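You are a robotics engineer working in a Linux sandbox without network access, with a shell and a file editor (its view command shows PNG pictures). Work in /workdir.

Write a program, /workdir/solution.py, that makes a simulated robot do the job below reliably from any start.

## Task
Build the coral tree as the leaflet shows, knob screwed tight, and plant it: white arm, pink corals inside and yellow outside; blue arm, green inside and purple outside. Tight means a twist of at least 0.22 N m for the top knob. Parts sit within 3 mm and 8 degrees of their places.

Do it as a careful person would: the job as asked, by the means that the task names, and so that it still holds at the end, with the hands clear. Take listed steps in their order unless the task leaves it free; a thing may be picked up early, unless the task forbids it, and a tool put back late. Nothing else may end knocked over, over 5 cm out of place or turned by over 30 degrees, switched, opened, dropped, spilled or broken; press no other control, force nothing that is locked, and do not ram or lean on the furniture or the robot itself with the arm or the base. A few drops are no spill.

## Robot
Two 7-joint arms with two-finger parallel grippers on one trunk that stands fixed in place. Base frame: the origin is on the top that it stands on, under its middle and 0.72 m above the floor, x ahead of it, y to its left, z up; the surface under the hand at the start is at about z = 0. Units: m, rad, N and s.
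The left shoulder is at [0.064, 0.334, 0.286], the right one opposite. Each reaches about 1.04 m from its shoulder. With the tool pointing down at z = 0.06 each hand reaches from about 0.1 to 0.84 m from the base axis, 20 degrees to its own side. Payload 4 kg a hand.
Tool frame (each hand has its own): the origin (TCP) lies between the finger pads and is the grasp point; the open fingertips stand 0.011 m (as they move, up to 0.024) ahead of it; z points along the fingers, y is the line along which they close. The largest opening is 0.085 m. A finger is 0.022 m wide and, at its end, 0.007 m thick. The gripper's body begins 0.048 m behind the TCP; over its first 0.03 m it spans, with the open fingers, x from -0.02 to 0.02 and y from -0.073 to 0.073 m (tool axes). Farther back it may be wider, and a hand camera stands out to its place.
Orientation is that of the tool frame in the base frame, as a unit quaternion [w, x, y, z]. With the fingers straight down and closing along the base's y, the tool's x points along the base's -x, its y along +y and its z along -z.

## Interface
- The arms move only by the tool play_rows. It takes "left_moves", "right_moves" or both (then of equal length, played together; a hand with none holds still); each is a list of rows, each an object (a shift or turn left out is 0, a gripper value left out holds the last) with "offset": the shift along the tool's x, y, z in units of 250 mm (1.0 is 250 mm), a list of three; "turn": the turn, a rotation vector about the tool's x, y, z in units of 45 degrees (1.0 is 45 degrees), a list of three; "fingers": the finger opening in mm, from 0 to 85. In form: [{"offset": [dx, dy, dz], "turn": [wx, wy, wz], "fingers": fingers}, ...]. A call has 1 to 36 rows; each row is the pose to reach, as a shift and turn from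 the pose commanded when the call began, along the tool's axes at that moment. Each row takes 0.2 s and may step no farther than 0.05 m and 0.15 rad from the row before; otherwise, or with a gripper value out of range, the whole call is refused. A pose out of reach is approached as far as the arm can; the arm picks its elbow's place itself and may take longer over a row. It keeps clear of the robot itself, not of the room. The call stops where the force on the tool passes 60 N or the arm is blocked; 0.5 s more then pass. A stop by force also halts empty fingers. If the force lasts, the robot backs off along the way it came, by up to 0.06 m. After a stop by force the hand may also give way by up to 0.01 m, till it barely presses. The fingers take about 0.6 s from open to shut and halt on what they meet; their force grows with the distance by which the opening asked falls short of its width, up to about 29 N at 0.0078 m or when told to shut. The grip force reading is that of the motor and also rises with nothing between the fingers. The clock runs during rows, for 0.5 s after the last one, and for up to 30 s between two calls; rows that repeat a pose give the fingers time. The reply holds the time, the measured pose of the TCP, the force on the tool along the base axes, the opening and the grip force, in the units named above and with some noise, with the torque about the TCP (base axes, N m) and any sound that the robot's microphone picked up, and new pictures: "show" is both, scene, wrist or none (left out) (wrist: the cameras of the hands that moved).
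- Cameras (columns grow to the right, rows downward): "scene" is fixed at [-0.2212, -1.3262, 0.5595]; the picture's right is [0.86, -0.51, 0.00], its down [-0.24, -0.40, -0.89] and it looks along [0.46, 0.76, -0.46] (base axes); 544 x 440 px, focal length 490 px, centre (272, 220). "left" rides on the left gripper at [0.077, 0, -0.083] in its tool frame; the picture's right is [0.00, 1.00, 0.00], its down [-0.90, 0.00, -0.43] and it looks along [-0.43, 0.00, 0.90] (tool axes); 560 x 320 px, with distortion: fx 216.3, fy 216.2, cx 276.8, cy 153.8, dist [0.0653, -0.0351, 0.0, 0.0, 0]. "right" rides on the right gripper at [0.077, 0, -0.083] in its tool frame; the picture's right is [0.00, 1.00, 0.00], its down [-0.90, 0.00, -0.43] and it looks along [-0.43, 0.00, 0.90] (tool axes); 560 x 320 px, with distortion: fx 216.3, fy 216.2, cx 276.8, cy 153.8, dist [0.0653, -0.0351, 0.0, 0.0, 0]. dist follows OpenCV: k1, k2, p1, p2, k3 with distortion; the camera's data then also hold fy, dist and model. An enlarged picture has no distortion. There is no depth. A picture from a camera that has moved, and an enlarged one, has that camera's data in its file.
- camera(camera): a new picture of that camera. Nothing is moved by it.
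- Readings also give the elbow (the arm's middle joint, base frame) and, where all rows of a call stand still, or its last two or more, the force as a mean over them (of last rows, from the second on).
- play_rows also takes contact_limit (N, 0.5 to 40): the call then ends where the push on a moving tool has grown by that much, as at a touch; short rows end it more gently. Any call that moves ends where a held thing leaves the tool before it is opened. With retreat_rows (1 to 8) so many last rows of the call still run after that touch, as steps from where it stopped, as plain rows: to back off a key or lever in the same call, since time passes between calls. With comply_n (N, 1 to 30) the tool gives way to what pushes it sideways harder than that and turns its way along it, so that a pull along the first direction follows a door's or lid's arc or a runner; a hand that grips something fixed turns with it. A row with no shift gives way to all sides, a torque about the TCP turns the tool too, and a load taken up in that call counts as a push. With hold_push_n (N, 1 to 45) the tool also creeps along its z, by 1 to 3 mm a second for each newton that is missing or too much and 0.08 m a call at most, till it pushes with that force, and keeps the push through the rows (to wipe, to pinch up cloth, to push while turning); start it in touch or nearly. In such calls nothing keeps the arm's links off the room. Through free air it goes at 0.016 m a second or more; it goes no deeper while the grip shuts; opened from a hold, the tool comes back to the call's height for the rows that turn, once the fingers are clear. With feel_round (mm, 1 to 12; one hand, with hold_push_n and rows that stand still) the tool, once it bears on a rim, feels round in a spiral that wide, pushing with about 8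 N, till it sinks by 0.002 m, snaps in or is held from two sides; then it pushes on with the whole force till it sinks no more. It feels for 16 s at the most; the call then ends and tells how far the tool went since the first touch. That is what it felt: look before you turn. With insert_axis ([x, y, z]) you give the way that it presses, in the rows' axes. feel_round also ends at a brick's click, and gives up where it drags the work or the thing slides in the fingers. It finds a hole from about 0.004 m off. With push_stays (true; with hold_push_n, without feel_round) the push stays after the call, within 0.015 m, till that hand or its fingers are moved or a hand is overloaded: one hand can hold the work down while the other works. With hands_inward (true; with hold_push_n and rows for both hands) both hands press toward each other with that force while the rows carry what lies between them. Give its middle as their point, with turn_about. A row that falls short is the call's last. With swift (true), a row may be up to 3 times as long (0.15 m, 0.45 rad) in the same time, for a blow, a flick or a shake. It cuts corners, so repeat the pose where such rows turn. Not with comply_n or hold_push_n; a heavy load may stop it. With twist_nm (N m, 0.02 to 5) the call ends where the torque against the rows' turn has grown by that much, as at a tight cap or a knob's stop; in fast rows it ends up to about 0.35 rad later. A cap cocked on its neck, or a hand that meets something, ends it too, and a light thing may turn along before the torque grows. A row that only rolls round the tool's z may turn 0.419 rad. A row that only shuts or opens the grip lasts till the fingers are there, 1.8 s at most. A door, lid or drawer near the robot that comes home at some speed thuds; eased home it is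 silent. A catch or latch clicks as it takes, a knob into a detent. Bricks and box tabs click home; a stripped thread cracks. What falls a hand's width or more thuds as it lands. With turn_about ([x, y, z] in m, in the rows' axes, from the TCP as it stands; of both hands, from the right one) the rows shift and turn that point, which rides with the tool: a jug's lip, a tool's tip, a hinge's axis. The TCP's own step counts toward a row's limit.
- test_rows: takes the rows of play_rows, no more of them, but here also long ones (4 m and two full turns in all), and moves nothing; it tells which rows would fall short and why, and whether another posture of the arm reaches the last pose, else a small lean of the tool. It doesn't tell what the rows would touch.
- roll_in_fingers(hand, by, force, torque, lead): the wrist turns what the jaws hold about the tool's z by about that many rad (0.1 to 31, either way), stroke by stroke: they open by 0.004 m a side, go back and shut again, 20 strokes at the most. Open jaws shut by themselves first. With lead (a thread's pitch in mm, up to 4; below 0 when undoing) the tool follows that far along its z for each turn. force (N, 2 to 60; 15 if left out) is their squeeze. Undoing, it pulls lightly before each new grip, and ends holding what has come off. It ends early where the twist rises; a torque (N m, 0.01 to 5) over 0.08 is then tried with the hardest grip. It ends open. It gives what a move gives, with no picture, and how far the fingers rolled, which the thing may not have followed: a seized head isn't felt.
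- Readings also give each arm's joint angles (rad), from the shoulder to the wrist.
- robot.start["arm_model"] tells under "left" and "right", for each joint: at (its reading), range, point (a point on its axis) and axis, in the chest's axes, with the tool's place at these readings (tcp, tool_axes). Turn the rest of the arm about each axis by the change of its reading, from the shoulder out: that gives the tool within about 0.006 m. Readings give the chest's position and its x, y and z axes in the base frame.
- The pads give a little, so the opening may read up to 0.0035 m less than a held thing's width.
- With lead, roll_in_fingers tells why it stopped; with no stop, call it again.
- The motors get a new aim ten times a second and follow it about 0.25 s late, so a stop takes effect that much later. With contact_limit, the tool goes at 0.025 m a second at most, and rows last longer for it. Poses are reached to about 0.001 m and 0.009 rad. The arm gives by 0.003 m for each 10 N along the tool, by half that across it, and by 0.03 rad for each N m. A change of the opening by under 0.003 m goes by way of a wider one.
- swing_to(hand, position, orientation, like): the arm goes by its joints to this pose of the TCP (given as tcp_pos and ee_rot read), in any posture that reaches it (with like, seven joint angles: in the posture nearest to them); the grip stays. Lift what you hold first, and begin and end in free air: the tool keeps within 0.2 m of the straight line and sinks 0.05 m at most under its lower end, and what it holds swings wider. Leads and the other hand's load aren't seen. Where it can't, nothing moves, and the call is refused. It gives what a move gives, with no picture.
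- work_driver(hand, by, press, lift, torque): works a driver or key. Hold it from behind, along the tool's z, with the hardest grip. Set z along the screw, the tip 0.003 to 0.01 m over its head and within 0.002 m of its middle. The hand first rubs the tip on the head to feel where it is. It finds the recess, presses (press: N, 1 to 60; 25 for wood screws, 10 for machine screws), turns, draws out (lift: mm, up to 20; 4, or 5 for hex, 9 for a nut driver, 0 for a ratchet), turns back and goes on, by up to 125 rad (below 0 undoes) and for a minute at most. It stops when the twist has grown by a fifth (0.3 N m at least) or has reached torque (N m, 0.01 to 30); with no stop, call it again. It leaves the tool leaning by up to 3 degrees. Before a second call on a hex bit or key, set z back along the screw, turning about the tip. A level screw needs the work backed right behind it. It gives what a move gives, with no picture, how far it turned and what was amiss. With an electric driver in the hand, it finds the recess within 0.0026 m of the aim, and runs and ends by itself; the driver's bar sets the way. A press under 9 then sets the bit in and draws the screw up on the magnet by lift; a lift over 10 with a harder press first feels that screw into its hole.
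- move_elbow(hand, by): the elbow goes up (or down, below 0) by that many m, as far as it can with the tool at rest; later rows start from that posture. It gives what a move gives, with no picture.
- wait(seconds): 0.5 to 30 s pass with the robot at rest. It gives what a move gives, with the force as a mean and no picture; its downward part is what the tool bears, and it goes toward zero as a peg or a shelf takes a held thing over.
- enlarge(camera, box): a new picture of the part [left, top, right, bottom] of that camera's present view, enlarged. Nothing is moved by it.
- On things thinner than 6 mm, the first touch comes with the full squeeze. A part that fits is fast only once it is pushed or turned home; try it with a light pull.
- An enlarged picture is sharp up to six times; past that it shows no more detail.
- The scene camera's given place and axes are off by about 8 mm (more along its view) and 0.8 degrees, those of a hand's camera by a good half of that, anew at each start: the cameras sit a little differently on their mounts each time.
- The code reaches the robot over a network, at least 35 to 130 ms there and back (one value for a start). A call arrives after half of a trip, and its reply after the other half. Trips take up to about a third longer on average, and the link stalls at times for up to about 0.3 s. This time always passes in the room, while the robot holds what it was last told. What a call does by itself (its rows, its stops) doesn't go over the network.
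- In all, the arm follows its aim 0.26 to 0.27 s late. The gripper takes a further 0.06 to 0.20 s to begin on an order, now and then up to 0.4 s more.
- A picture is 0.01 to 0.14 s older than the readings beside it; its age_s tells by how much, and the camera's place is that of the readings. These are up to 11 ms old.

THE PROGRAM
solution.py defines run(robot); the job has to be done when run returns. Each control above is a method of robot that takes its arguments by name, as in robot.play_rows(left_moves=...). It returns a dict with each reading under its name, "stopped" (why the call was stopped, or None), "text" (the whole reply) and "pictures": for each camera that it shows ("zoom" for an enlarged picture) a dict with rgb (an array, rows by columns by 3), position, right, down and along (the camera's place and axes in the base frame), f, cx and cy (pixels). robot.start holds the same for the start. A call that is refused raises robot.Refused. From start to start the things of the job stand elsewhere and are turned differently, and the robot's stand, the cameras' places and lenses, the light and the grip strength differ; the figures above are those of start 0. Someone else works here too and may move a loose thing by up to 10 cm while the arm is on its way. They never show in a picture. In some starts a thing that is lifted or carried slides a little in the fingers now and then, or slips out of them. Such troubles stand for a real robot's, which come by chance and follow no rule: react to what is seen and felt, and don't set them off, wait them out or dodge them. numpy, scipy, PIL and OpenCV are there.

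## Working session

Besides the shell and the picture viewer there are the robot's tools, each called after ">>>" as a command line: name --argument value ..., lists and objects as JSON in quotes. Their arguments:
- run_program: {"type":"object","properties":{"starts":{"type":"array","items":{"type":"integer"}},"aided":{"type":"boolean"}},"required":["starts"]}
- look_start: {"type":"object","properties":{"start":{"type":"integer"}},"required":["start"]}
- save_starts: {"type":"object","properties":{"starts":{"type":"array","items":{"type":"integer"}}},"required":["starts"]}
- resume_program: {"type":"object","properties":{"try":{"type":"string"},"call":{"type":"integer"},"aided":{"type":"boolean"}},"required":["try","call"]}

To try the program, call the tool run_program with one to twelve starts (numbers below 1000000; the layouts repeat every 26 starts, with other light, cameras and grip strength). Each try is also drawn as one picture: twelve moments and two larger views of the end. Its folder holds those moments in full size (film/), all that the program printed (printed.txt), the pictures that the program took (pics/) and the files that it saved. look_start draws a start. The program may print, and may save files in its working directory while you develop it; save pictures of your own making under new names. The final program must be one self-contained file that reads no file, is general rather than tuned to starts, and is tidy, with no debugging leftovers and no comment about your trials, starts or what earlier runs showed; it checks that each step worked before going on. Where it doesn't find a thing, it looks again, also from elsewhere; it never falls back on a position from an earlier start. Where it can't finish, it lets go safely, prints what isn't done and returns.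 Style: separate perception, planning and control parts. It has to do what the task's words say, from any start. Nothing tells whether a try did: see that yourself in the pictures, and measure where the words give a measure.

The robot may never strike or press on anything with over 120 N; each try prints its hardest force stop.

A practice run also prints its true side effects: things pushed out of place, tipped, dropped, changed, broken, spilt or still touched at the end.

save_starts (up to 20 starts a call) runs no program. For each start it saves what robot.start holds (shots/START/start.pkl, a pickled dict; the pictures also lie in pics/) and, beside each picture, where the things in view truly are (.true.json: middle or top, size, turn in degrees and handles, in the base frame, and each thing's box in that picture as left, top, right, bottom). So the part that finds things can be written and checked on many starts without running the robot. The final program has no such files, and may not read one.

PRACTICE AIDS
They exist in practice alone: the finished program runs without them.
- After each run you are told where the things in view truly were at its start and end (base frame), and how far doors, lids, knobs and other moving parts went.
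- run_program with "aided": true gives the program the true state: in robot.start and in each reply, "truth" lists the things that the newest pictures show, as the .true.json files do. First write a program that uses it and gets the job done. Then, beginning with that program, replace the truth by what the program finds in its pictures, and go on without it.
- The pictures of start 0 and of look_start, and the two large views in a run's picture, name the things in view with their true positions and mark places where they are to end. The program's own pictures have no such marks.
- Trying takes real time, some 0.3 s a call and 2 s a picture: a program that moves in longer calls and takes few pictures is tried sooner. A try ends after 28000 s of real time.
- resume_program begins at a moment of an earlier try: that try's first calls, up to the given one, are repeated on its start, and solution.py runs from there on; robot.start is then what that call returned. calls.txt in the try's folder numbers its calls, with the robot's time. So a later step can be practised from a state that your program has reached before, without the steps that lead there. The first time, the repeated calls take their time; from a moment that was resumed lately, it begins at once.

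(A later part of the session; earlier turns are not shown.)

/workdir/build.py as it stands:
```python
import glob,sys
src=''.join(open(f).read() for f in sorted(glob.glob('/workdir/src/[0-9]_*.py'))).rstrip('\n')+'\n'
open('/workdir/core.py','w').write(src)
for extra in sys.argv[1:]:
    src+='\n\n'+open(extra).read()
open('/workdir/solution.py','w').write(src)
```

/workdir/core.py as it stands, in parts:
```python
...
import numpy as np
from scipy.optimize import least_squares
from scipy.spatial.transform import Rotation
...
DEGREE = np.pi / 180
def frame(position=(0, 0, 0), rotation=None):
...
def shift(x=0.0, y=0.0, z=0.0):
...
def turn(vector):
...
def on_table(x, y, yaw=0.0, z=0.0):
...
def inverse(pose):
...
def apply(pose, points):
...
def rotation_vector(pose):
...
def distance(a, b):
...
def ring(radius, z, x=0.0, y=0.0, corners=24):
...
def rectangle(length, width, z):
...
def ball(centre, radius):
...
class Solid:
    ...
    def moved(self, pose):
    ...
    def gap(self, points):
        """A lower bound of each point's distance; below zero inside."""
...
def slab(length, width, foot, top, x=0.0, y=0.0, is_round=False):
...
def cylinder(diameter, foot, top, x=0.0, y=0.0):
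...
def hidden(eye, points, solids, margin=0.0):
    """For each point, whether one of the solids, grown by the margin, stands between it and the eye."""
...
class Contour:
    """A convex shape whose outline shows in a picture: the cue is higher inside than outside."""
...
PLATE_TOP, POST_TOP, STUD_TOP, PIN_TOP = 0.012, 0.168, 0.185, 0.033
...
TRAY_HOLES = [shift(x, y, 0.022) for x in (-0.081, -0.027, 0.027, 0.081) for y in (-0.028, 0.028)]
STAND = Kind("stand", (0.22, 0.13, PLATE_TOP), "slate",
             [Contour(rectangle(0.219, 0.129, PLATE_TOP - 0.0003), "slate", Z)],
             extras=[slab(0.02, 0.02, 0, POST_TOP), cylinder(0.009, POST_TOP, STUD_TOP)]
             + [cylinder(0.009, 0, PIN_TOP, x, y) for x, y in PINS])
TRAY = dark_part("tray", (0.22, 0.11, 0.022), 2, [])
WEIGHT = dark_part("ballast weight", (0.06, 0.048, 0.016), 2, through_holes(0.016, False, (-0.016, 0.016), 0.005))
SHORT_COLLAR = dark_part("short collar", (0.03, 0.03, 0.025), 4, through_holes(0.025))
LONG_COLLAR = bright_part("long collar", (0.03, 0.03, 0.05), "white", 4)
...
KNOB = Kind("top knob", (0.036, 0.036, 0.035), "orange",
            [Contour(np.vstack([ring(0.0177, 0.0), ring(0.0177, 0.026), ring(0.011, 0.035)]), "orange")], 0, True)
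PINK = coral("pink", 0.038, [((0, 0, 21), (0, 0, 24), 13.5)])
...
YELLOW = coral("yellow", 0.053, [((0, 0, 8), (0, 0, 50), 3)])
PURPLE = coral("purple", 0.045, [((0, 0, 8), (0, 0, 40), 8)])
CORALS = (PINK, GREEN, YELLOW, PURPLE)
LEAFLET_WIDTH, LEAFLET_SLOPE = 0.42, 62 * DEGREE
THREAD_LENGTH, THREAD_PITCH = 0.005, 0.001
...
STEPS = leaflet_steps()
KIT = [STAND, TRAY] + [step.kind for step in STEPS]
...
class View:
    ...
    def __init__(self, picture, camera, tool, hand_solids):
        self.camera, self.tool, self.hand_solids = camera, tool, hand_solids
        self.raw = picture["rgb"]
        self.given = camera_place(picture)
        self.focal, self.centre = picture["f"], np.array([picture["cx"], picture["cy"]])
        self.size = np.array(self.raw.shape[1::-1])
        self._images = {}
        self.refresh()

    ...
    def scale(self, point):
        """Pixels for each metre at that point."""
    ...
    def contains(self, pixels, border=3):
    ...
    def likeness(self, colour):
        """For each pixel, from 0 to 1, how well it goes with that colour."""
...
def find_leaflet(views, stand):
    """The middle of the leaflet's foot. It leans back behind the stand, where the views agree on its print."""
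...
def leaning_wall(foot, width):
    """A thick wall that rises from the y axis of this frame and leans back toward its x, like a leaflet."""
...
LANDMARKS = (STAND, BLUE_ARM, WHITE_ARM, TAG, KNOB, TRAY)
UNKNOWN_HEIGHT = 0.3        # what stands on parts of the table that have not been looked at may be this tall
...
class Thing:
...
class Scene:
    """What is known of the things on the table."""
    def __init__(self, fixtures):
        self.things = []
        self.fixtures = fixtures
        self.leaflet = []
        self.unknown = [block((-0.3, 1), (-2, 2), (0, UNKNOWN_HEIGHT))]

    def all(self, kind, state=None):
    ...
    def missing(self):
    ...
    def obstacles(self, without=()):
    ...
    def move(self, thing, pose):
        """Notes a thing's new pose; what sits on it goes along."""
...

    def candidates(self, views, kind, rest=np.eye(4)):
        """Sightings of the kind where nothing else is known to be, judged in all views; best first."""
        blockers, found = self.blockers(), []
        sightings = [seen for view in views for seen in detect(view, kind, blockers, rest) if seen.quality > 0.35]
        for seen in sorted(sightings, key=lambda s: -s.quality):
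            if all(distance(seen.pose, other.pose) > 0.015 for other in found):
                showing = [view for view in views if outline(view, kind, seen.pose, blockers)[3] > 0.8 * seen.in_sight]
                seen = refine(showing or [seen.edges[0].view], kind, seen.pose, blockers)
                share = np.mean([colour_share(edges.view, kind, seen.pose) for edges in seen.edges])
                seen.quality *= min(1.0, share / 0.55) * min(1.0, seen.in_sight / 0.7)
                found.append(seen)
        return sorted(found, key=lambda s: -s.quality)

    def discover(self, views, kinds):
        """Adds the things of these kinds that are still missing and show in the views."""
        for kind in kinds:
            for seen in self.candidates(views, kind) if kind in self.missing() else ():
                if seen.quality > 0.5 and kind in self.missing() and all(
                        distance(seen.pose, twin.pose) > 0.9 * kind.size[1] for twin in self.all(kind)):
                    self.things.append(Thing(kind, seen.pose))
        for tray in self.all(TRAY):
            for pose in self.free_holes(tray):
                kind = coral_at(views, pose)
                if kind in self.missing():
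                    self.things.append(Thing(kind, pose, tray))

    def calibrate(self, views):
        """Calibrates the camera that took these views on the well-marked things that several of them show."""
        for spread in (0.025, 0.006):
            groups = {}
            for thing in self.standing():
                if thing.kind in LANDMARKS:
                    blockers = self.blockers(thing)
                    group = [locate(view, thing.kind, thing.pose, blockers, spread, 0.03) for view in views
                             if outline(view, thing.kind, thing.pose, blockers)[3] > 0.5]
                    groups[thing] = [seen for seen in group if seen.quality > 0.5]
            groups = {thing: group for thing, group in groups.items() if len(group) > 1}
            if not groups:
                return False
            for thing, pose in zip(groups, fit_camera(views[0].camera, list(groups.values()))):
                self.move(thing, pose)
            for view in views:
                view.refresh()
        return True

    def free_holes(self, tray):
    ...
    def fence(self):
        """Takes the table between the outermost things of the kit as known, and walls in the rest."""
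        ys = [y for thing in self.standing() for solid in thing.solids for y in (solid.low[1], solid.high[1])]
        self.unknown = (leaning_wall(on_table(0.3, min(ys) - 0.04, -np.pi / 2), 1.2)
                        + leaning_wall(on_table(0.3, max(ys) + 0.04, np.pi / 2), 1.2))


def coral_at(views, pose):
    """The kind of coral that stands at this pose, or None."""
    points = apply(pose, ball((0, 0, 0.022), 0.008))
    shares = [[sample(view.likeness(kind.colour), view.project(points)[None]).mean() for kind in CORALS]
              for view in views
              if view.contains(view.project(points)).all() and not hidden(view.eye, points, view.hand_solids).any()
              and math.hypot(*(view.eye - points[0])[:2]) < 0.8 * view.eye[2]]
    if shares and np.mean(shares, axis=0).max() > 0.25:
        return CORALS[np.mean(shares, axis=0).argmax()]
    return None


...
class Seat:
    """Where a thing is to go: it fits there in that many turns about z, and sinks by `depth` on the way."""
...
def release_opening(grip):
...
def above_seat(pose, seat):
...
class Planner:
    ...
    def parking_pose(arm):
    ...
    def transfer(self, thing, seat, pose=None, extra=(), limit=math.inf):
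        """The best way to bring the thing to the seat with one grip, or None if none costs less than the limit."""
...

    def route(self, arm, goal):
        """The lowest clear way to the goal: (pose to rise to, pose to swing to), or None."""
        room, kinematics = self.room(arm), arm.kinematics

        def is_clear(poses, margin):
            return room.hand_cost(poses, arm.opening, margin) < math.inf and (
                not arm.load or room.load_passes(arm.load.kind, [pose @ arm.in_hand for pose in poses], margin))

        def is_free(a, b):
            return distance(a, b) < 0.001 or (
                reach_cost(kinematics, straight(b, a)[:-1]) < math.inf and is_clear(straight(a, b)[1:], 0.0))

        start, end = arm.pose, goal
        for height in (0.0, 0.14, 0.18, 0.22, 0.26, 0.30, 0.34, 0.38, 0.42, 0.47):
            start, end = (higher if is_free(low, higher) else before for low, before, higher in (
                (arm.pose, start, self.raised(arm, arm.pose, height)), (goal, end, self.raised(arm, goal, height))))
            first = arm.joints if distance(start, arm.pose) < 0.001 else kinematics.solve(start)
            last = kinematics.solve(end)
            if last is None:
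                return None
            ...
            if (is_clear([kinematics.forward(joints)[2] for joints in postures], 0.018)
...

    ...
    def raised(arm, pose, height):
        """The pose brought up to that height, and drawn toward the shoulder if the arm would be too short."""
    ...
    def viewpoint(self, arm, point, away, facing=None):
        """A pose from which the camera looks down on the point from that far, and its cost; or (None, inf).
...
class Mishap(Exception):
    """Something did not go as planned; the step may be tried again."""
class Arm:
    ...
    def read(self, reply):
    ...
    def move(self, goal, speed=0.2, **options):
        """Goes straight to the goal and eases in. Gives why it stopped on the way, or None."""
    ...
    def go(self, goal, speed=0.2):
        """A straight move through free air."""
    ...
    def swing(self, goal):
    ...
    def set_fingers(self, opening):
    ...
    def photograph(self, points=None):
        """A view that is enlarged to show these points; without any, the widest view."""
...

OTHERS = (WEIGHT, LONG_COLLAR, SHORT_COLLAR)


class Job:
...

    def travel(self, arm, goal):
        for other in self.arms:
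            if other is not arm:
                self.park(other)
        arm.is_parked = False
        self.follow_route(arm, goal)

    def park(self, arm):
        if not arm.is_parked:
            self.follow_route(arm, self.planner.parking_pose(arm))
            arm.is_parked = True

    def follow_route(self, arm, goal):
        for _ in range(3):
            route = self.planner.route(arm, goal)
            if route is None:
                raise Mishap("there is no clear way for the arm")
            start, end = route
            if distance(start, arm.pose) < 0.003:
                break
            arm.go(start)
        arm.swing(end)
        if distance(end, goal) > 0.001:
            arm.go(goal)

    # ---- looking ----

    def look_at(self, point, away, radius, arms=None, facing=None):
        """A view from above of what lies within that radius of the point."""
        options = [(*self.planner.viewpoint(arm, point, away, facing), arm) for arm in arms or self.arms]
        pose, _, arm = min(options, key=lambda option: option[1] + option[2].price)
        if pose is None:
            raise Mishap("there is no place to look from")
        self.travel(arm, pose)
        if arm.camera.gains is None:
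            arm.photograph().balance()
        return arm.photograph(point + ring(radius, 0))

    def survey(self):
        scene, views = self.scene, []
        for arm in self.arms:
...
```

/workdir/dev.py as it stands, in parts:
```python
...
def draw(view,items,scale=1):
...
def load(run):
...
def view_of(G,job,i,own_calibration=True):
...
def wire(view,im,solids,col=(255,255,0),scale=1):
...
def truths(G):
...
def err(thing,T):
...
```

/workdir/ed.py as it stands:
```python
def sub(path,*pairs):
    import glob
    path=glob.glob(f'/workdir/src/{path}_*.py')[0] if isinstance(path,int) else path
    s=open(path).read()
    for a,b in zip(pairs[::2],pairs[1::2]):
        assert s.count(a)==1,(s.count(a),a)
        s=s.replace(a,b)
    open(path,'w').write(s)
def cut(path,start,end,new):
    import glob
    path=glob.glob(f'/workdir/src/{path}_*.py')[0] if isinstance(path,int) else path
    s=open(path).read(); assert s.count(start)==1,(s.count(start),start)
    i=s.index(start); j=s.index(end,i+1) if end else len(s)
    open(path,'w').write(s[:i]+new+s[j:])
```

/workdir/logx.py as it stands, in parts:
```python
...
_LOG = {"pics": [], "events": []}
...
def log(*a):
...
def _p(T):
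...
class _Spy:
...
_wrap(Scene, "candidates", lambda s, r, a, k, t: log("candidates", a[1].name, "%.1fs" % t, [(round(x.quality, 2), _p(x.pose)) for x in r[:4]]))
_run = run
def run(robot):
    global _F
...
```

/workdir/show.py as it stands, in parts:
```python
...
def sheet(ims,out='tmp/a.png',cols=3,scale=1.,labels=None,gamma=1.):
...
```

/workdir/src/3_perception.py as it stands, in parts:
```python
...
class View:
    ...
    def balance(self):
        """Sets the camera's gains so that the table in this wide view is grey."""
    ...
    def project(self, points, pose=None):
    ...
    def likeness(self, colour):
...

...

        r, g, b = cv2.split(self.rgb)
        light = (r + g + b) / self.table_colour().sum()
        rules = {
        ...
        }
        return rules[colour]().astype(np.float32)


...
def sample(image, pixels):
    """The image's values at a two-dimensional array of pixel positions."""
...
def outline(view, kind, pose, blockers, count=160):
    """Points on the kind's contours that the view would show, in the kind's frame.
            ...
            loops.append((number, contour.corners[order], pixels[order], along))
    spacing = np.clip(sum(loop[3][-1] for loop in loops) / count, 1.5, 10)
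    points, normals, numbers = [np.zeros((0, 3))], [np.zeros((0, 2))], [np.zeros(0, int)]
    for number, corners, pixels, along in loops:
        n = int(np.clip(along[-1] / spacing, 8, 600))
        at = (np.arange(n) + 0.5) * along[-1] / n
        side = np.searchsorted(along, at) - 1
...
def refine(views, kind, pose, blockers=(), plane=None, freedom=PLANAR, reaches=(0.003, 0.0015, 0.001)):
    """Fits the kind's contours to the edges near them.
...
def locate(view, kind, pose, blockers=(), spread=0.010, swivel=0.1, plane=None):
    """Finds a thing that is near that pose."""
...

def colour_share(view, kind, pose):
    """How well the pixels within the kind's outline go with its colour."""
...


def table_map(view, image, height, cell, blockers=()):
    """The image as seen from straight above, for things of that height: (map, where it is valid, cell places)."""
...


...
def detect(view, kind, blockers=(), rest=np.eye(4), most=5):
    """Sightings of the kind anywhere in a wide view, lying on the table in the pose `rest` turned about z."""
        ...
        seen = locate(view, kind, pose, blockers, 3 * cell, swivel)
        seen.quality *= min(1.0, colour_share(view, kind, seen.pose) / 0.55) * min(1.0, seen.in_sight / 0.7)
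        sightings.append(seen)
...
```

```bash
cd /workdir && cat > t6.py <<'E'
from dev import *
def reg(a,b):
    s=b['f']/a['f']; B=cv2.GaussianBlur(b['rgb'].mean(2).astype(np.float32),(0,0),1.2*s); A=cv2.GaussianBlur(a['rgb'].mean(2).astype(np.float32),(0,0),1)
    if 'dist' in a:
        K=np.array([[a['f'],0,a['cx']],[0,a['fy'],a['cy']],[0,0,1]]); A=cv2.undistort(A,K,a['dist'])
    A-=cv2.GaussianBlur(A,(0,0),3);B-=cv2.GaussianBlur(B,(0,0),3*s)
    g=np.dstack(np.meshgrid(np.arange(20,540,2.),np.arange(20,300,2.)))
    def r(x):
        return (sample(A,(g-(b['cx'],b['cy']))/s*(1+x[[2,5]])+(a['cx'],a['cy'])+x[:2])*(1+x[3])+x[4]-sample(B,g)).ravel()
    x=np.zeros(6)
    for _ in range(8):
        J=np.array([(r(x+d)-r(x-d))/2/d.sum() for d in np.diag([.25,.25,.003,.01,1,.003])]).T; x-=np.linalg.lstsq(J,r(x),rcond=None)[0]
    print('zoom %.2f'%s,'shift',x[:2],'scale',x[[2,5]]*1e3,'corner %.2f'%(-.5+.5/s),b['cx'],b['cy'],b['f'])
for s in (7,13):
  L=pickle.load(open(f'runs/007_start{s}/log.pkl','rb'))
  for k in (0,2,6,8): reg(L[k],L[k+1])
L=pickle.load(open('runs/005_start0/log.pkl','rb'))
for k in (75,77,79,81): reg(L[k+1],L[k])
ims=[]
for d in ('41','7','22'):
    G,job=load('011_start'+d); sc=job.scene
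    V=[view_of(G,job,i,False) for i in range(1,7)]
    for v in (V[1],V[2],V[4]):
        s=detect(v,STAND)[0]; c=apply(s.pose,rectangle(.22,.13,.012)); c=v.project(c); c=c[np.argmin(np.linalg.norm(c-(280,100),axis=1))]
        im=draw(v,[('',s)],6); ims.append(cv2.getRectSubPix(im,(330,260),tuple(c*6)))
sheet(ims,cols=3,gamma=.7)
E
python t6.py
```

```text
zoom 1.53 shift [-0.4  -0.23] scale [ 0.05 -0.77] corner -0.17 275.2 157.3 331.8
zoom 1.53 shift [-0.21 -0.19] scale [ 0.23 -1.14] corner -0.17 275.2 157.3 331.8
zoom 1.53 shift [-0.41 -0.35] scale [0.13 0.58] corner -0.17 275.2 157.3 331.8
zoom 1.53 shift [-0.47 -0.29] scale [ 0.78 -0.1 ] corner -0.17 275.2 157.3 331.8
zoom 1.53 shift [-0.42 -0.23] scale [-0.74 -2.82] corner -0.17 275.2 157.3 331.8
zoom 1.53 shift [-0.14 -0.27] scale [1.47 1.21] corner -0.17 275.2 157.3 331.8
zoom 1.53 shift [-0.46 -0.28] scale [ 0.36 -0.54] corner -0.17 275.2 157.3 331.8
zoom 1.53 shift [-0.84 -0.12] scale [ 1.91 -0.53] corner -0.17 275.2 157.3 331.8
zoom 2.33 shift [-0.61 -0.25] scale [ 0.25 -1.26] corner -0.29 285.2 164.2 505.0
zoom 2.35 shift [-0.58 -0.44] scale [1.42 3.75] corner -0.29 278.4 156.2 509.0
zoom 2.35 shift [-0.4  -0.32] scale [-0.13 -0.23] corner -0.29 279.4 158.5 508.5
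zoom 2.33 shift [-0.52 -0.55] scale [-0.98  3.51] corner -0.29 285.2 159.6 505.0
```

View /workdir/tmp/a.png

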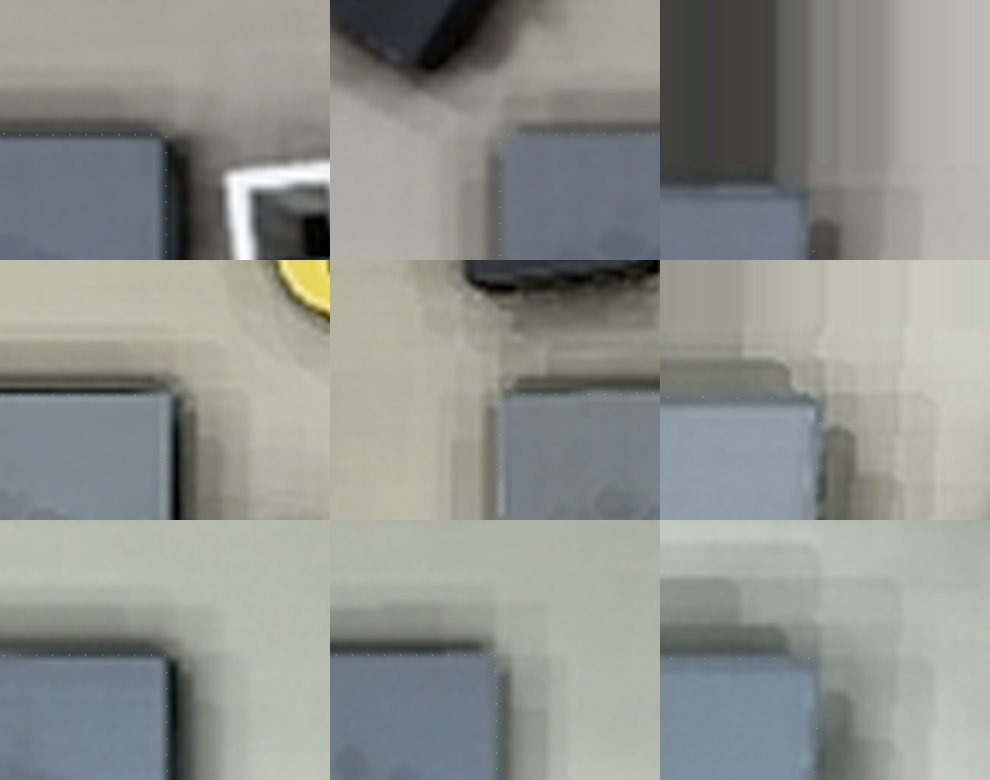

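```bash
cd /workdir && python - <<'E'
exec(open('t6.py').read().split("for s in (7,13)")[0])
for f in ('004_start0','005_start0','008_start0'):
  L=pickle.load(open(f'runs/{f}/log.pkl','rb')); n=0
  for i,a in enumerate(L):
    for j,b in enumerate(L):
        if 'dist' in a or 'dist' in b or a['hand']=='scene' or not 1.5<b['f']/a['f']<4 or np.linalg.norm(a['position']-b['position'])>3e-4 or abs(i-j)>2: continue
        c=(np.array([[20,20],[540,300]])-(b['cx'],b['cy']))*a['f']/b['f']+(a['cx'],a['cy'])
        if c.min()<0 or c[1,0]>560 or c[1,1]>318: continue
        n+=1
        if n<14: print(f[:3],i,j,end=' '); reg(a,b)
E
```

```text
004 2 3 zoom 2.18 shift [-0.19 -0.34] scale [0.28 0.49] corner -0.27 273.9 146.9 433.4
004 2 4 zoom 2.08 shift [-0.22 -0.33] scale [0.19 1.2 ] corner -0.26 552.3 306.3 414.9
005 1 2 zoom 1.90 shift [-0.09 -0.24] scale [0.52 4.26] corner -0.24 288.2 158.3 782.8
005 1 3 zoom 3.33 shift [-0.34 -0.45] scale [4.84 9.71] corner -0.35 -30.8 164.0 1375.0
005 11 13 zoom 3.56 shift [-0.36 -0.26] scale [15.33 -1.87] corner -0.36 125.8 -119.5 1505.1
005 12 13 zoom 1.73 shift [-0.08  0.53] scale [ 1.18 -4.22] corner -0.21 125.8 -119.5 1505.1
005 16 18 zoom 3.63 shift [-0.15 -1.82] scale [ 7.   13.58] corner -0.36 437.6 -110.6 1572.6
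005 26 28 zoom 3.57 shift [-0.16 -4.46] scale [ 0.17 39.01] corner -0.36 282.2 -161.9 1509.4
005 27 28 zoom 1.73 shift [-0.37 -1.89] scale [-1.73  8.46] corner -0.21 282.2 -161.9 1509.4
005 31 33 zoom 3.34 shift [ 0.04 -0.3 ] scale [0.9  3.76] corner -0.35 -25.1 147.9 1404.5
005 36 38 zoom 3.20 shift [-0.98 -0.14] scale [11.91  4.34] corner -0.34 14.2 304.2 1353.8
```

```bash
cd /workdir && python - <<'E'
from ed import *
sub(3,'np.array([picture["cx"], picture["cy"]])','np.array([picture["cx"], picture["cy"]]) - 0.5')
sub(1,"from scipy.optimize import least_squares","from scipy.optimize import least_squares, linear_sum_assignment")
cut(4,"    def discover(","    def calibrate(",'''    def discover(self, views, kinds, least=0.6):
        """Adds the things of these kinds that are still missing and show clearly in the views."""
        for kind in kinds:
            for seen in self.candidates(views, kind) if kind in self.missing() else ():
                if seen.quality > least and kind in self.missing() and all(
                        distance(seen.pose, twin.pose) > 0.9 * kind.size[1] for twin in self.all(kind)):
                    self.things.append(Thing(kind, seen.pose))

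    def read_tray(self, views):
        """Notes which coral stands in which hole of the tray."""
        tray = self.all(TRAY)[0]
        _, kinds = linear_sum_assignment(np.tile(coral_shares(views, tray.pose), 2), maximize=True)
        self.things = [thing for thing in self.things if thing.kind not in CORALS]
        self.things += [Thing(CORALS[k % 4], tray.pose @ hole, tray) for k, hole in zip(kinds, TRAY_HOLES)]

''')
cut(4,"def coral_at(",None,'''def coral_shares(views, tray):
    """For each hole of a tray at that pose, how much of each coral's colour shows above it."""
    points = np.array([apply(tray @ hole, ball((0, 0, 0.022), 0.008)) for hole in TRAY_HOLES])
    total, weights = np.zeros((len(points), len(CORALS))), np.full((len(points), 1), 1e-6)
    for view in views:
        pixels, sights = view.project(points), view.eye - points.mean(1)
        weight = (sights[:, 2] / np.linalg.norm(sights, axis=1)) ** 6 * view.contains(pixels).all(1)
        weight *= ~hidden(view.eye, points.mean(1), view.hand_solids, 0.003)
        total += np.transpose([sample(view.likeness(kind.colour), pixels).mean(1) * weight for kind in CORALS])
        weights += weight[:, None]
    return total / weights

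''')
sub(4,'''                seen.quality *= min(1.0, share / 0.55) * min(1.0, seen.in_sight / 0.7)
''','''                seen.quality *= min(1.0, share / 0.55) * min(1.0, seen.in_sight / 0.7)
                if kind is TRAY:
                    seen.quality *= 0.5 + min(0.9, 2 * coral_shares(views, seen.pose).max(1).mean())
''')
E
python build.py logx.py; cat > t5.py <<'E'
from dev import *
import core
ims=[]
for d in sys.argv[1:]:
    G,job=load('011_start'+d); sc=job.scene; T=truths(G)
    V=[view_of(G,job,i,False) for i in range(1,7)]; cam=V[0].camera; t=time.time()
    sc.discover(V[:1],[STAND],.5)
    foot=find_leaflet(V[1:4],sc.things[0].pose); sc.leaflet=leaning_wall(foot,LEAFLET_WIDTH+.04)
    Q=[];f=sc.candidates
    def c(*a):
        r=f(*a); Q.append(a[1].name[:3]+str([round(float(x.quality),2) for x in r[:KIT.count(a[1])+1]])); return r
    sc.candidates=c
    sc.calibrate(V); e1=cam.error*1e3
    sc.discover(V[:4],LANDMARKS); sc.calibrate(V); sc.discover(V,OTHERS)
    if sc.all(TRAY): sc.read_tray(V)
    print(d,'%.0fs'%(time.time()-t),e1,cam.error*1e3,'MISSING',[k.name for k in sc.missing()])
    print('  ',*Q); print('  ',*[x.kind.name[:3]+':'+err(x,T) for x in sc.things if x.kind not in (YELLOW,PURPLE,PINK,TRAY)])
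    for v in V[4:]+[V[2]]:
        s=sc.things[0]; c=v.project(apply(s.pose,(0,0,.172))); k=6000/v.scale(apply(s.pose,(0,0,.172)))
        im=wire(v,cv2.resize(v.raw,None,fx=k,fy=k,interpolation=cv2.INTER_CUBIC),[slab(.02,.02,0,.163).moved(s.pose),cylinder(.008,.168,.1845).moved(s.pose)],scale=k)
        ims.append(cv2.getRectSubPix(im,(220,220),tuple(c*k)))
sheet(ims,cols=6)
E
python t5.py 7 8 13 22 41 30 45 27
```

```text
7 11s [ 1.35  2.52  2.48 11.05  2.54  4.65] [ 1.54  2.16  2.98 10.43  1.83  4.11] MISSING ['ballast weight']
   blu[0.98, 0.46] whi[0.98, 0.4] num[0.99] top[0.94] tra[1.0, 0.65] bal[0.73, 0.52, 0.41] lon[0.96, 0.78, 0.36] sho[0.75, 0.52]
   sta:? blu:-0.2,0.0,-0 whi:-0.6,0.5,0 num:-0.5,0.6,-1 top:? bal:0.2,0.4,-0 lon:-0.5,0.3,1 lon:-0.6,0.7,0 sho:0.0,0.4,-0 gre:0.5,0.9,1 gre:-0.1,0.7,41
8 10s [-1.92 -0.77  7.54 -6.48 -3.67 -6.66] [-2.37 -1.01  7.85 -6.84 -2.89 -6.65] MISSING []
   blu[0.95, 0.59] whi[0.95, 0.63] num[0.97] top[0.91] tra[0.67, 0.34] bal[0.87, 0.6, 0.3] lon[0.74, 0.64] sho[0.63, 0.39]
   sta:? blu:0.8,1.2,0 whi:0.4,0.6,-0 num:0.2,0.1,-1 top:0.1,0.6,-11 bal:-0.0,0.0,-0 bal:0.3,-0.2,0 lon:1.0,0.5,1 lon:0.5,-0.0,0 sho:-0.0,0.3,0 gre:0.6,0.5,-0 gre:0.2,-0.5,40
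13 11s [ 0.07  4.25 -8.49  4.07  0.7  -1.7 ] [-0.48  3.44 -7.9   2.33  1.93 -1.45] MISSING []
   blu[0.9, 0.59] whi[0.95] num[0.96] top[0.86] tra[0.92, 0.63] bal[0.82, 0.74, 0.4] lon[0.91, 0.86, 0.4] sho[0.66, 0.4]
   sta:-0.2,-0.5,0 blu:-0.1,-0.7,-0 whi:-0.3,-0.3,0 num:-0.3,-0.6,-1 top:-0.2,-0.0,4 bal:-0.2,-0.4,-0 bal:-0.8,0.1,0 lon:-0.8,-0.5,1 lon:-0.6,-0.5,0 sho:-0.6,-1.0,-0 gre:-1.4,1.3,-0 gre:-1.6,0.6,40
22 11s [-0.75 -1.25 -2.4  -2.91  3.44  1.8 ] [-0.52 -2.   -1.37 -4.36  2.47  1.57] MISSING ['long collar']
   blu[0.97, 0.43] whi[0.92] num[0.96] top[0.84] tra[0.98, 0.54] bal[0.75, 0.69, 0.33] lon[0.83, 0.39, 0.17] sho[0.66, 0.45]
   sta:? blu:-1.5,0.4,-0 whi:-1.3,0.2,0 num:-1.0,0.3,-0 top:? bal:-1.1,0.3,-0 bal:-0.4,-0.4,0 lon:-1.5,0.1,0 sho:-0.8,0.2,0 gre:-0.8,1.2,0 gre:-1.5,0.8,40
41 11s [-0.91  4.48 -4.39 -4.53 -0.2   2.63] [-1.48  6.46 -5.18  0.75  1.58  1.35] MISSING ['tray', 'pink coral', 'yellow coral', 'green coral', 'purple coral']
   blu[0.9, 0.55] whi[0.93, 0.37] num[0.94] top[0.86] tra[0.55, 0.22] bal[0.65, 0.61, 0.52] lon[0.9, 0.82] sho[0.6, 0.45]
   sta:? blu:0.4,-0.6,-0 whi:0.7,-0.4,-0 num:-0.2,0.0,-1 top:? bal:0.5,0.1,0 bal:0.3,-0.9,0 lon:0.3,-0.1,0 lon:0.2,-0.3,1 sho:1.0,-0.2,2
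30 12s [  0.23  -0.43 -11.11   3.44  -7.13  -0.29] [  0.38  -1.57 -10.43   0.9   -7.78   0.04] MISSING ['short collar']
   blu[0.95, 0.58] whi[0.95] num[0.97] top[0.81] tra[0.97, 0.52] bal[0.81, 0.76, 0.43] lon[0.86, 0.83, 0.36] sho[0.58, 0.49]
   sta:? blu:0.8,0.4,0 whi:1.0,-0.1,-0 num:0.5,-0.4,-0 top:0.7,-0.4,18 bal:0.3,-0.6,1 bal:-0.3,-0.4,0 lon:0.6,-0.2,1 lon:0.5,0.3,1 gre:0.3,0.2,40 gre:0.1,0.4,0
45 12s [-0.54  3.06 -7.39 -5.04  4.15  0.45] [-0.39  3.03 -6.65 -4.84  3.45  0.74] MISSING ['short collar']
   blu[0.93, 0.61] whi[0.93] num[0.92] top[0.87] tra[0.82, 0.41] bal[0.94, 0.62, 0.41] lon[0.78, 0.7, 0.34] sho[0.51, 0.36]
   sta:0.1,0.4,-0 blu:0.1,0.9,0 whi:-0.3,0.9,0 num:-0.4,0.2,1 top:-0.2,-0.1,-6 bal:-0.5,0.9,-0 bal:0.6,0.4,-0 lon:0.4,0.2,0 lon:0.5,0.4,-0 gre:-0.1,1.6,0 gre:0.2,1.8,40
27 11s [-1.38  5.79  2.45 -0.07  2.77 -5.89] [-1.65  5.04  3.27 -1.61  3.28 -5.86] MISSING []
   blu[0.97, 0.45] whi[0.96, 0.56] num[0.95] top[0.89] tra[0.99, 0.54] bal[0.88, 0.78, 0.42] lon[0.91, 0.79] sho[0.74, 0.38]
   sta:? blu:-0.6,-0.1,-1 whi:-1.1,-1.0,-0 num:-0.8,-0.7,-0 top:? bal:-0.7,-0.0,-0 bal:-1.0,-0.8,-0 lon:-0.7,-0.3,0 lon:-0.6,-0.7,0 sho:-0.6,-0.5,-0 gre:0.1,-0.2,-0 gre:0.1,-0.8,40
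```

View /workdir/tmp/a.png

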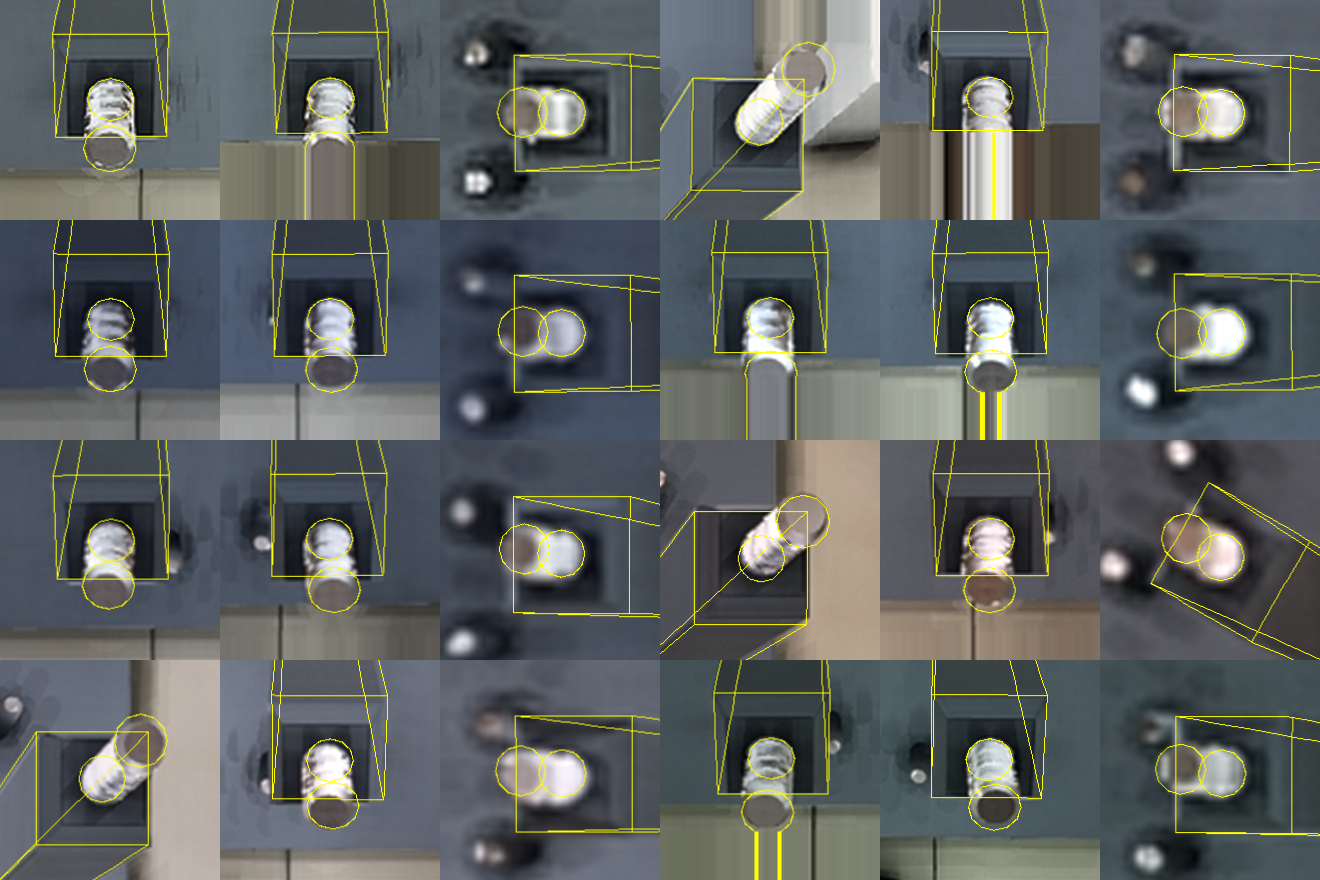

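```bash
cd /workdir && python - <<'E'
from ed import *
sub(2,'''[Contour(rectangle(0.219, 0.129, PLATE_TOP - 0.0003), "slate", Z)],''','''[Contour(rectangle(0.219, 0.129, PLATE_TOP - 0.0003), "slate", Z),
              Contour(np.vstack([ring(0.004, POST_TOP), ring(0.004, STUD_TOP - 0.001)]), "white")],''')
sub(3,'''    spacing = np.clip(sum(loop[3][-1] for loop in loops) / count, 1.5, 10)
''','''    density = count / max(sum(math.sqrt(loop[3][-1]) for loop in loops), 1)
''','''        n = int(np.clip(along[-1] / spacing, 8, 600))
''','''        n = int(np.clip(along[-1] / np.clip(math.sqrt(along[-1]) / density, 1.5, 10), 8, 600))
''')
sub(4,'''    def candidates(self''','''    def update(self, view, thing, spread=0.012, swivel=0.15, extra=()):
        """Corrects the thing's pose from the view. Gives whether it is there, or None if the view cannot tell."""
        blockers = self.blockers(thing) + list(extra)
        if len(outline(view, thing.kind, thing.pose, blockers)[0]) < 30:
            return None
        seen = locate(view, thing.kind, thing.pose, blockers, spread, swivel * bool(thing.kind.fits))
        self.note(thing, seen, view)
        if seen.quality < 0.4 or colour_share(view, thing.kind, seen.pose, blockers) < 0.3:
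            return False
        self.move(thing, seen.pose)
        return True

    def note(self, thing, seen, view):
        pass

    def candidates(self''',"colour_share(edges.view, kind, seen.pose)","colour_share(edges.view, kind, seen.pose, blockers)")
cut(3,"def colour_share(","def table_map",'''def colour_share(view, kind, pose, blockers=()):
    """How well the pixels just within the kind's outline go with its colour."""
    points, normals, numbers, _ = outline(view, kind, pose, blockers)
    own = np.array([c.cue == kind.colour and not c.is_hole for c in kind.contours])[numbers]
    if not own.any():
        return 0.0
    pixels = view.project(apply(pose, points[own])) + normals[own] * 0.0023 * view.scale(apply(pose, kind.middle))
    return float(sample(view.likeness(kind.colour), pixels[None]).mean())


''')
sub(3,"colour_share(view, kind, seen.pose) / 0.55","colour_share(view, kind, seen.pose, blockers) / 0.55",
'''        r, g, b = cv2.split(self.rgb)
''','''        if colour in self._images:
            return self._images[colour]
        r, g, b = cv2.split(self.rgb)
''','''        return rules[colour]().astype(np.float32)''','''        return self._images.setdefault(colour, rules[colour]().astype(np.float32))''')
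cut(7,"    def travel(",None,'''    def travel(self, arm, goal):
        for other in self.arms:
            if other is not arm:
                self.park(other)
        arm.is_parked = False
        self.follow_route(arm, goal)

    def park(self, arm):
        if not arm.is_parked:
            self.follow_route(arm, self.planner.parking_pose(arm))
            arm.is_parked = True

    def follow_route(self, arm, goal):
        for _ in range(3):
            route = self.planner.route(arm, goal)
            if route is None:
                raise Mishap("there is no clear way for the arm")
            start, end = route
            if distance(start, arm.pose) < 0.003:
                break
            arm.go(start)
        arm.swing(end)
        if distance(end, goal) > 0.001:
            arm.go(goal)

    # ---- looking ----

    def look_at(self, point, away, radius, arms=None, facing=None):
        """A view from above of what lies within that radius of the point."""
        options = [(*self.planner.viewpoint(arm, point, away, facing), arm) for arm in arms or self.arms]
        pose, _, arm = min(options, key=lambda option: option[1] + option[2].price)
        if pose is None:
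            raise Mishap("there is no place to look from")
        if not arms:
            self.calibrate(arm)
        self.travel(arm, pose)
        if arm.camera.gains is None:
            arm.photograph().balance()
        return arm.photograph(point + ring(radius, 0))

    def calibrate(self, arm):
        """Calibrates the arm's camera, if that is still to be done, on the big thing nearest to it."""
        if arm.camera.is_calibrated:
            return
        mark = min(self.scene.all(STAND) + self.scene.all(TRAY), key=lambda t: abs(t.middle - arm.kinematics.shoulder)[1])
        views = [self.look_at(mark.middle, away, radius, [arm], facing) for away, radius, facing in (
            (0.26, 0.13, np.pi / 2), (0.45, 0.3, np.pi), (0.26, 0.13, -np.pi / 2), (0.4, 0.25, 0))]
        arm.camera.is_calibrated = self.scene.calibrate(views)

    def survey(self):
        scene, arm, views = self.scene, self.arms[0], []
        for each in self.arms:
            each.move(self.planner.raised(each, each.pose, UNKNOWN_HEIGHT + 0.08))
        for y in (-0.3, 0.1, -0.7, 0.4):
            views.append(self.look_at(np.array([0.26, y, 0]), 0.48, 0.35, [arm], 0))
            scene.discover(views[-1:], [STAND], 0.5)
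            if scene.all(STAND):
                break
        else:
            raise Mishap("the stand is not to be seen")
        stand = scene.all(STAND)[0]
        views += [self.look_at(stand.middle + y * Y, 0.47, 0.26, [arm], np.pi) for y in (-0.28, 0.0, 0.28)]
        scene.leaflet = leaning_wall(find_leaflet(views[-3:], stand.pose), LEAFLET_WIDTH + 0.04)
        scene.fence()
        views += [self.look_at(stand.middle + 0.08 * Z, 0.23, 0.115, [arm], facing) for facing in (np.pi / 2, -np.pi / 2)]
        scene.calibrate(views)
        scene.leaflet = leaning_wall(find_leaflet(views[:-2], stand.pose), LEAFLET_WIDTH + 0.04)
        scene.discover(views[:-2], LANDMARKS)
        arm.camera.is_calibrated = scene.calibrate(views)
        scene.discover(views, OTHERS)
        for kind in LANDMARKS + OTHERS:
            while kind in scene.missing():
                scene.things.append(Thing(kind, self.hunt(kind, stand.middle, views)))
        scene.read_tray(views)
        scene.fence()

    def hunt(self, kind, around, views=()):
        """The pose of a thing of this kind: looks in those views, around the point, and then all over the table."""
        ys = np.arange(-0.5, 0.6, 0.25) + self.scene.all(STAND)[0].middle[1]
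        places = [(np.array([x, y, 0]), facing) for y in ys for x, facing in ((0.12, 0), (0.38, np.pi))]
        places = [(around, None)] + sorted(places, key=lambda place: np.linalg.norm(place[0] - around))
        tried = []
        for point, facing in [(None, None)] * bool(views) + places:
            if point is not None:
                views = [self.look_at(point, 0.45, 0.24, facing=facing)]
            for seen in self.scene.candidates(views, kind)[:2]:
                middle = apply(seen.pose, kind.middle)
                if seen.quality > 0.3 and all(np.linalg.norm(middle - other) > 0.02 for other in tried):
                    tried.append(middle)
                    close = self.look_at(middle, 0.42 if self.scene.missing() else 0.25, kind.radius + 0.04)
                    for again in self.scene.candidates([close], kind)[:1]:
                        if again.quality > 0.55:
                            return again.pose
        raise Mishap(f"the {kind.name} is not to be found")

    # ---- moving things ----

    def fetch(self, plan):
        """Takes the thing and lifts it."""
        arm, thing, grip, scene = plan.arm, plan.thing, plan.grip, self.scene
        self.calibrate(arm)
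        arm.set_fingers(plan.pick.opening)
        self.travel(arm, plan.pick.hover)
        if not scene.update(arm.photograph(), thing):
            thing.state = "lost"
            raise Mishap(f"the {thing.kind.name} is no longer where it was")
        pick = self.planner.pick(arm, self.planner.room(arm, [thing]), thing, grip)
        if pick is None:
            raise Mishap(f"the {thing.kind.name} needs another grip")
        arm.go(pick.hover)
        if arm.move(pick.grasp, CAREFUL, contact_limit=5):
            arm.go(pick.hover)
            raise Mishap("the fingers met something")
        if not scene.update(arm.photograph(thing.middle + ring(thing.kind.radius + 0.005, 0)), thing, 0.004, 0.05):
            arm.go(pick.hover)
            raise Mishap(f"the {thing.kind.name} is not between the fingers")
        if distance(thing.pose @ grip.tool, arm.pose) > 0.0012:
            arm.go(thing.pose @ grip.tool, CREEPING)
        arm.set_fingers(0.0)
        if abs(arm.opening - grip.width) > 0.0035:
            arm.set_fingers(pick.opening)
            arm.go(pick.hover)
            raise Mishap(f"the fingers did not close on the {thing.kind.name}")
        scene.update(arm.photograph(apply(thing.pose, thing.kind.corners)), thing, 0.003, 0.05)
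        arm.load, arm.in_hand = thing, between_pads(thing.kind, inverse(arm.pose) @ thing.pose)
        thing.state, thing.base = "held", None
        arm.go(shift(z=0.02) @ arm.pose, 0.05)
        arm.go(pick.hover)

    def check_load(self, arm):
        kind, pose = arm.load.kind, arm.pose @ arm.in_hand
        view = arm.photograph(apply(pose, kind.corners))
        seen = locate_held(view, kind, arm.in_hand)
        self.scene.note(Thing(kind, pose), seen, view)

    def deliver(self, plan):
        """Brings the held thing to its seat and lets go of it there."""
        arm, thing, seat, scene = plan.arm, plan.thing, plan.seat, self.scene
        on_base = inverse(seat.base.pose) @ seat.pose if seat.base else None
        self.travel(arm, above_seat(seat.pose @ plan.turned @ inverse(arm.in_hand), seat))
        self.check_load(arm)
        if seat.base:
            held = Thing(thing.kind, arm.pose @ arm.in_hand).solids
            if thing.kind.peg:
                scene.update(arm.photograph(apply(seat.pose, ring(0.05, 0))), seat.base, 0.008, 0.0, held)
            else:
                before = seat.base.pose
                scene.update(arm.photograph(), seat.base, 0.008, 0.0, held)
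                scene.move(seat.base, before)
            seat.pose = seat.base.pose @ on_base
        goal = seat.pose @ plan.turned @ inverse(arm.in_hand)
        arm.go(shift(z=seat.depth + 0.004) @ goal, 0.06)
        for height, speed in ((max(seat.depth - 0.026, 0.003), CREEPING), (0.003, CAREFUL), (0.0003, CREEPING)):
            if arm.move(shift(z=height) @ goal, speed, contact_limit=8):
                break
        if arm.pose[2, 3] - goal[2, 3] > 0.0025:
            raise Mishap(f"the {thing.kind.name} does not go in")
        thing.pose, thing.base = seat.pose @ plan.turned, seat.base
        thing.state, arm.load = "fitted" if seat.base and seat.base.kind is not TRAY else "loose", None
        if thing.kind is KNOB and seat.base:
            self.tighten(arm, thing)
        arm.set_fingers(release_opening(plan.grip))
        arm.go(shift(z=max(seat.depth + 0.03, 0.08)) @ goal, 0.12)
        before = thing.pose
        scene.update(arm.photograph(apply(thing.pose, thing.kind.corners)), thing, 0.003, 0.05)
        scene.move(thing, before)

    def tighten(self, arm, knob):
        for _ in range(4):
            reply = arm.read(arm.robot.roll_in_fingers(hand=arm.side, by=31, lead=1000 * THREAD_PITCH, torque=0.33))
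            arm.aim = arm.reading
            if "twist" in reply["text"]:
                break

    def carry_out(self, step):
        base = self.scene.all(step.base)[0]
        seat = Seat(base.pose @ step.seat, step.kind.fits or 24, step.depth, base)
        best = None
        for thing in self.scene.all(step.kind, "loose"):
            best = self.planner.transfer(thing, seat, limit=best.cost if best else math.inf) or best
        if best is None:
            for thing in self.scene.all(step.kind, "loose"):
                best = best or self.planner.relay(thing, seat)
            self.fetch(best)
            self.deliver(best)
            return self.carry_out(step)
        self.fetch(best)
        self.deliver(best)


def run(robot):
    job = Job(robot)
    job.survey()
    for step in STEPS:
        job.carry_out(step)
''')
sub(7,"OTHERS = (WEIGHT, LONG_COLLAR, SHORT_COLLAR)\n","OTHERS = (WEIGHT, LONG_COLLAR, SHORT_COLLAR)\nCAREFUL, CREEPING = 0.025, 0.01     # speeds where a touch is possible, and where it is likely\n")
sub(3,'''def colour_share(''','''def between_pads(kind, in_hand):
    """A pose in the tool frame as the shut pads leave it: centred between them and square to them."""
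    closing = in_hand[1, :3]
    across = closing * (1, 1, 0) if kind.is_round else np.round(closing)
    across = in_hand[:3, :3] @ across / np.linalg.norm(across)
    squared = turn(np.cross(across, Y)) @ in_hand
    return shift(y=-apply(squared, kind.middle)[1]) @ squared


def locate_held(view, kind, in_hand):
    """Finds a held thing, which may have slid along the pads."""
    pads = view.tool @ frame(0.014 * Z, np.transpose([Z, X, Y]))
    return refine([view], kind, view.tool @ in_hand, plane=pads)


def colour_share(''')
sub(5,'''    def route(self''','''    def relay(self, thing, seat, extra=()):
        """A transfer to a free place from which the thing can be brought to the seat, or None."""
        best, limit = None, math.inf
        for stop in self.free_places(thing, extra)[:12]:
            first = self.transfer(thing, stop, limit=limit)
            second = first and self.transfer(thing, seat, stop.pose @ first.turned, extra, limit - first.cost)
            if second:
                best, limit = first, first.cost + second.cost - 0.5
        return best

    def free_places(self, thing, extra):
        """Seats for a short stop, those with most room and in easy reach first."""
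        if thing.kind.peg:
            tray = self.scene.all(TRAY)[0]
            return [Seat(hole, 24, thing.kind.peg, tray) for hole in self.scene.free_holes(tray)]
        standing = [other.middle[1] for other in self.scene.all(STAND) + self.scene.all(TRAY)]
        places = np.array(list(itertools.product(np.arange(0.1, 0.5, 0.02), np.arange(*self.scene.span, 0.02), [0.02])))
        solids = self.scene.obstacles([thing])[1:] + self.scene.fixtures + list(extra)
        room = np.min([solid.gap(places + Z * max(solid.low[2] - 0.02, solid.high[2].clip(max=0.02) - 0.02))
                       for solid in solids], axis=0) - thing.kind.radius
        out = np.min([np.linalg.norm((places - arm.kinematics.shoulder)[:, :2], axis=1) for arm in self.arms], axis=0)
        merit = np.minimum(room, 0.05) + 0.5 * np.minimum(out, 0.3) - 0.03 * np.linalg.norm(places - thing.middle, axis=1)
        chosen = []
        for place in places[np.argsort(-merit)][room[np.argsort(-merit)] > 0.012]:
            if all(np.linalg.norm(place - other) > 0.06 for other in chosen):
                chosen.append(place)
        return [Seat(shift(*place[:2]), 24) for place in chosen]

    def route(self''','''        standing = [other.middle[1] for other in self.scene.all(STAND) + self.scene.all(TRAY)]
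''','')
sub(4,'''        self.unknown = (leaning_wall(on_table(0.3, min''','''        self.span = (min(ys) + 0.06, max(ys) - 0.1)
        self.unknown = (leaning_wall(on_table(0.3, min''',"        self.leaflet = []\n","        self.leaflet = []\n        self.span = None        # the stretch of y in which the table is known to hold nothing but the kit\n")
sub('logx.py',"_run = run\n",'''def _note(s, thing, seen, view):
    d = inverse(view.tool) @ seen.pose @ inverse(thing.pose) @ view.tool
    m = apply(seen.pose, thing.kind.middle) - thing.middle
    log("    seen", thing.kind.name, "q %.2f sight %.2f col %.2f" % (seen.quality, seen.in_sight, colour_share(view, thing.kind, seen.pose)), "d", m * 1e3, "tool", m @ view.tool[:3, :3] * 1e3, "rot", rotation_vector(d) / DEGREE)
Scene.note = _note
def _plan(p):
    return "%s %s tilt %.0f off %.0f gap %.0f cost %.2f (pick %.2f) from %s to %s" % (p.thing.kind.name, p.arm.side, math.degrees(math.asin(p.grip.tool[2, 0])), p.grip.tool[0, 3] * 1e3, (p.pick.opening - p.grip.width) * 500, p.cost, p.pick.cost, _p(p.thing.pose), _p(p.seat.pose @ p.turned))
_f = Job.fetch
def _fetch(j, p):
    log("FETCH", _plan(p)); _LOG["events"].append((_Spy.n, _snap(j))); return _f(j, p)
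Job.fetch = _fetch
def _snap(j):
    s = j.scene
    return dict(things=[(t.kind.name, t.pose.copy(), s.things.index(t.base) if t.base else None, t.state) for t in s.things], span=s.span,
                leaflet=[(x.pose, x.size) for x in s.leaflet], unknown=[(x.pose, x.size) for x in s.unknown],
                arms=[(dict(a.camera.__dict__), a.is_parked, a.bias, a.aim) for a in j.arms])
_run = run
''')
E
python build.py logx.py
```

```text
(no output)
```

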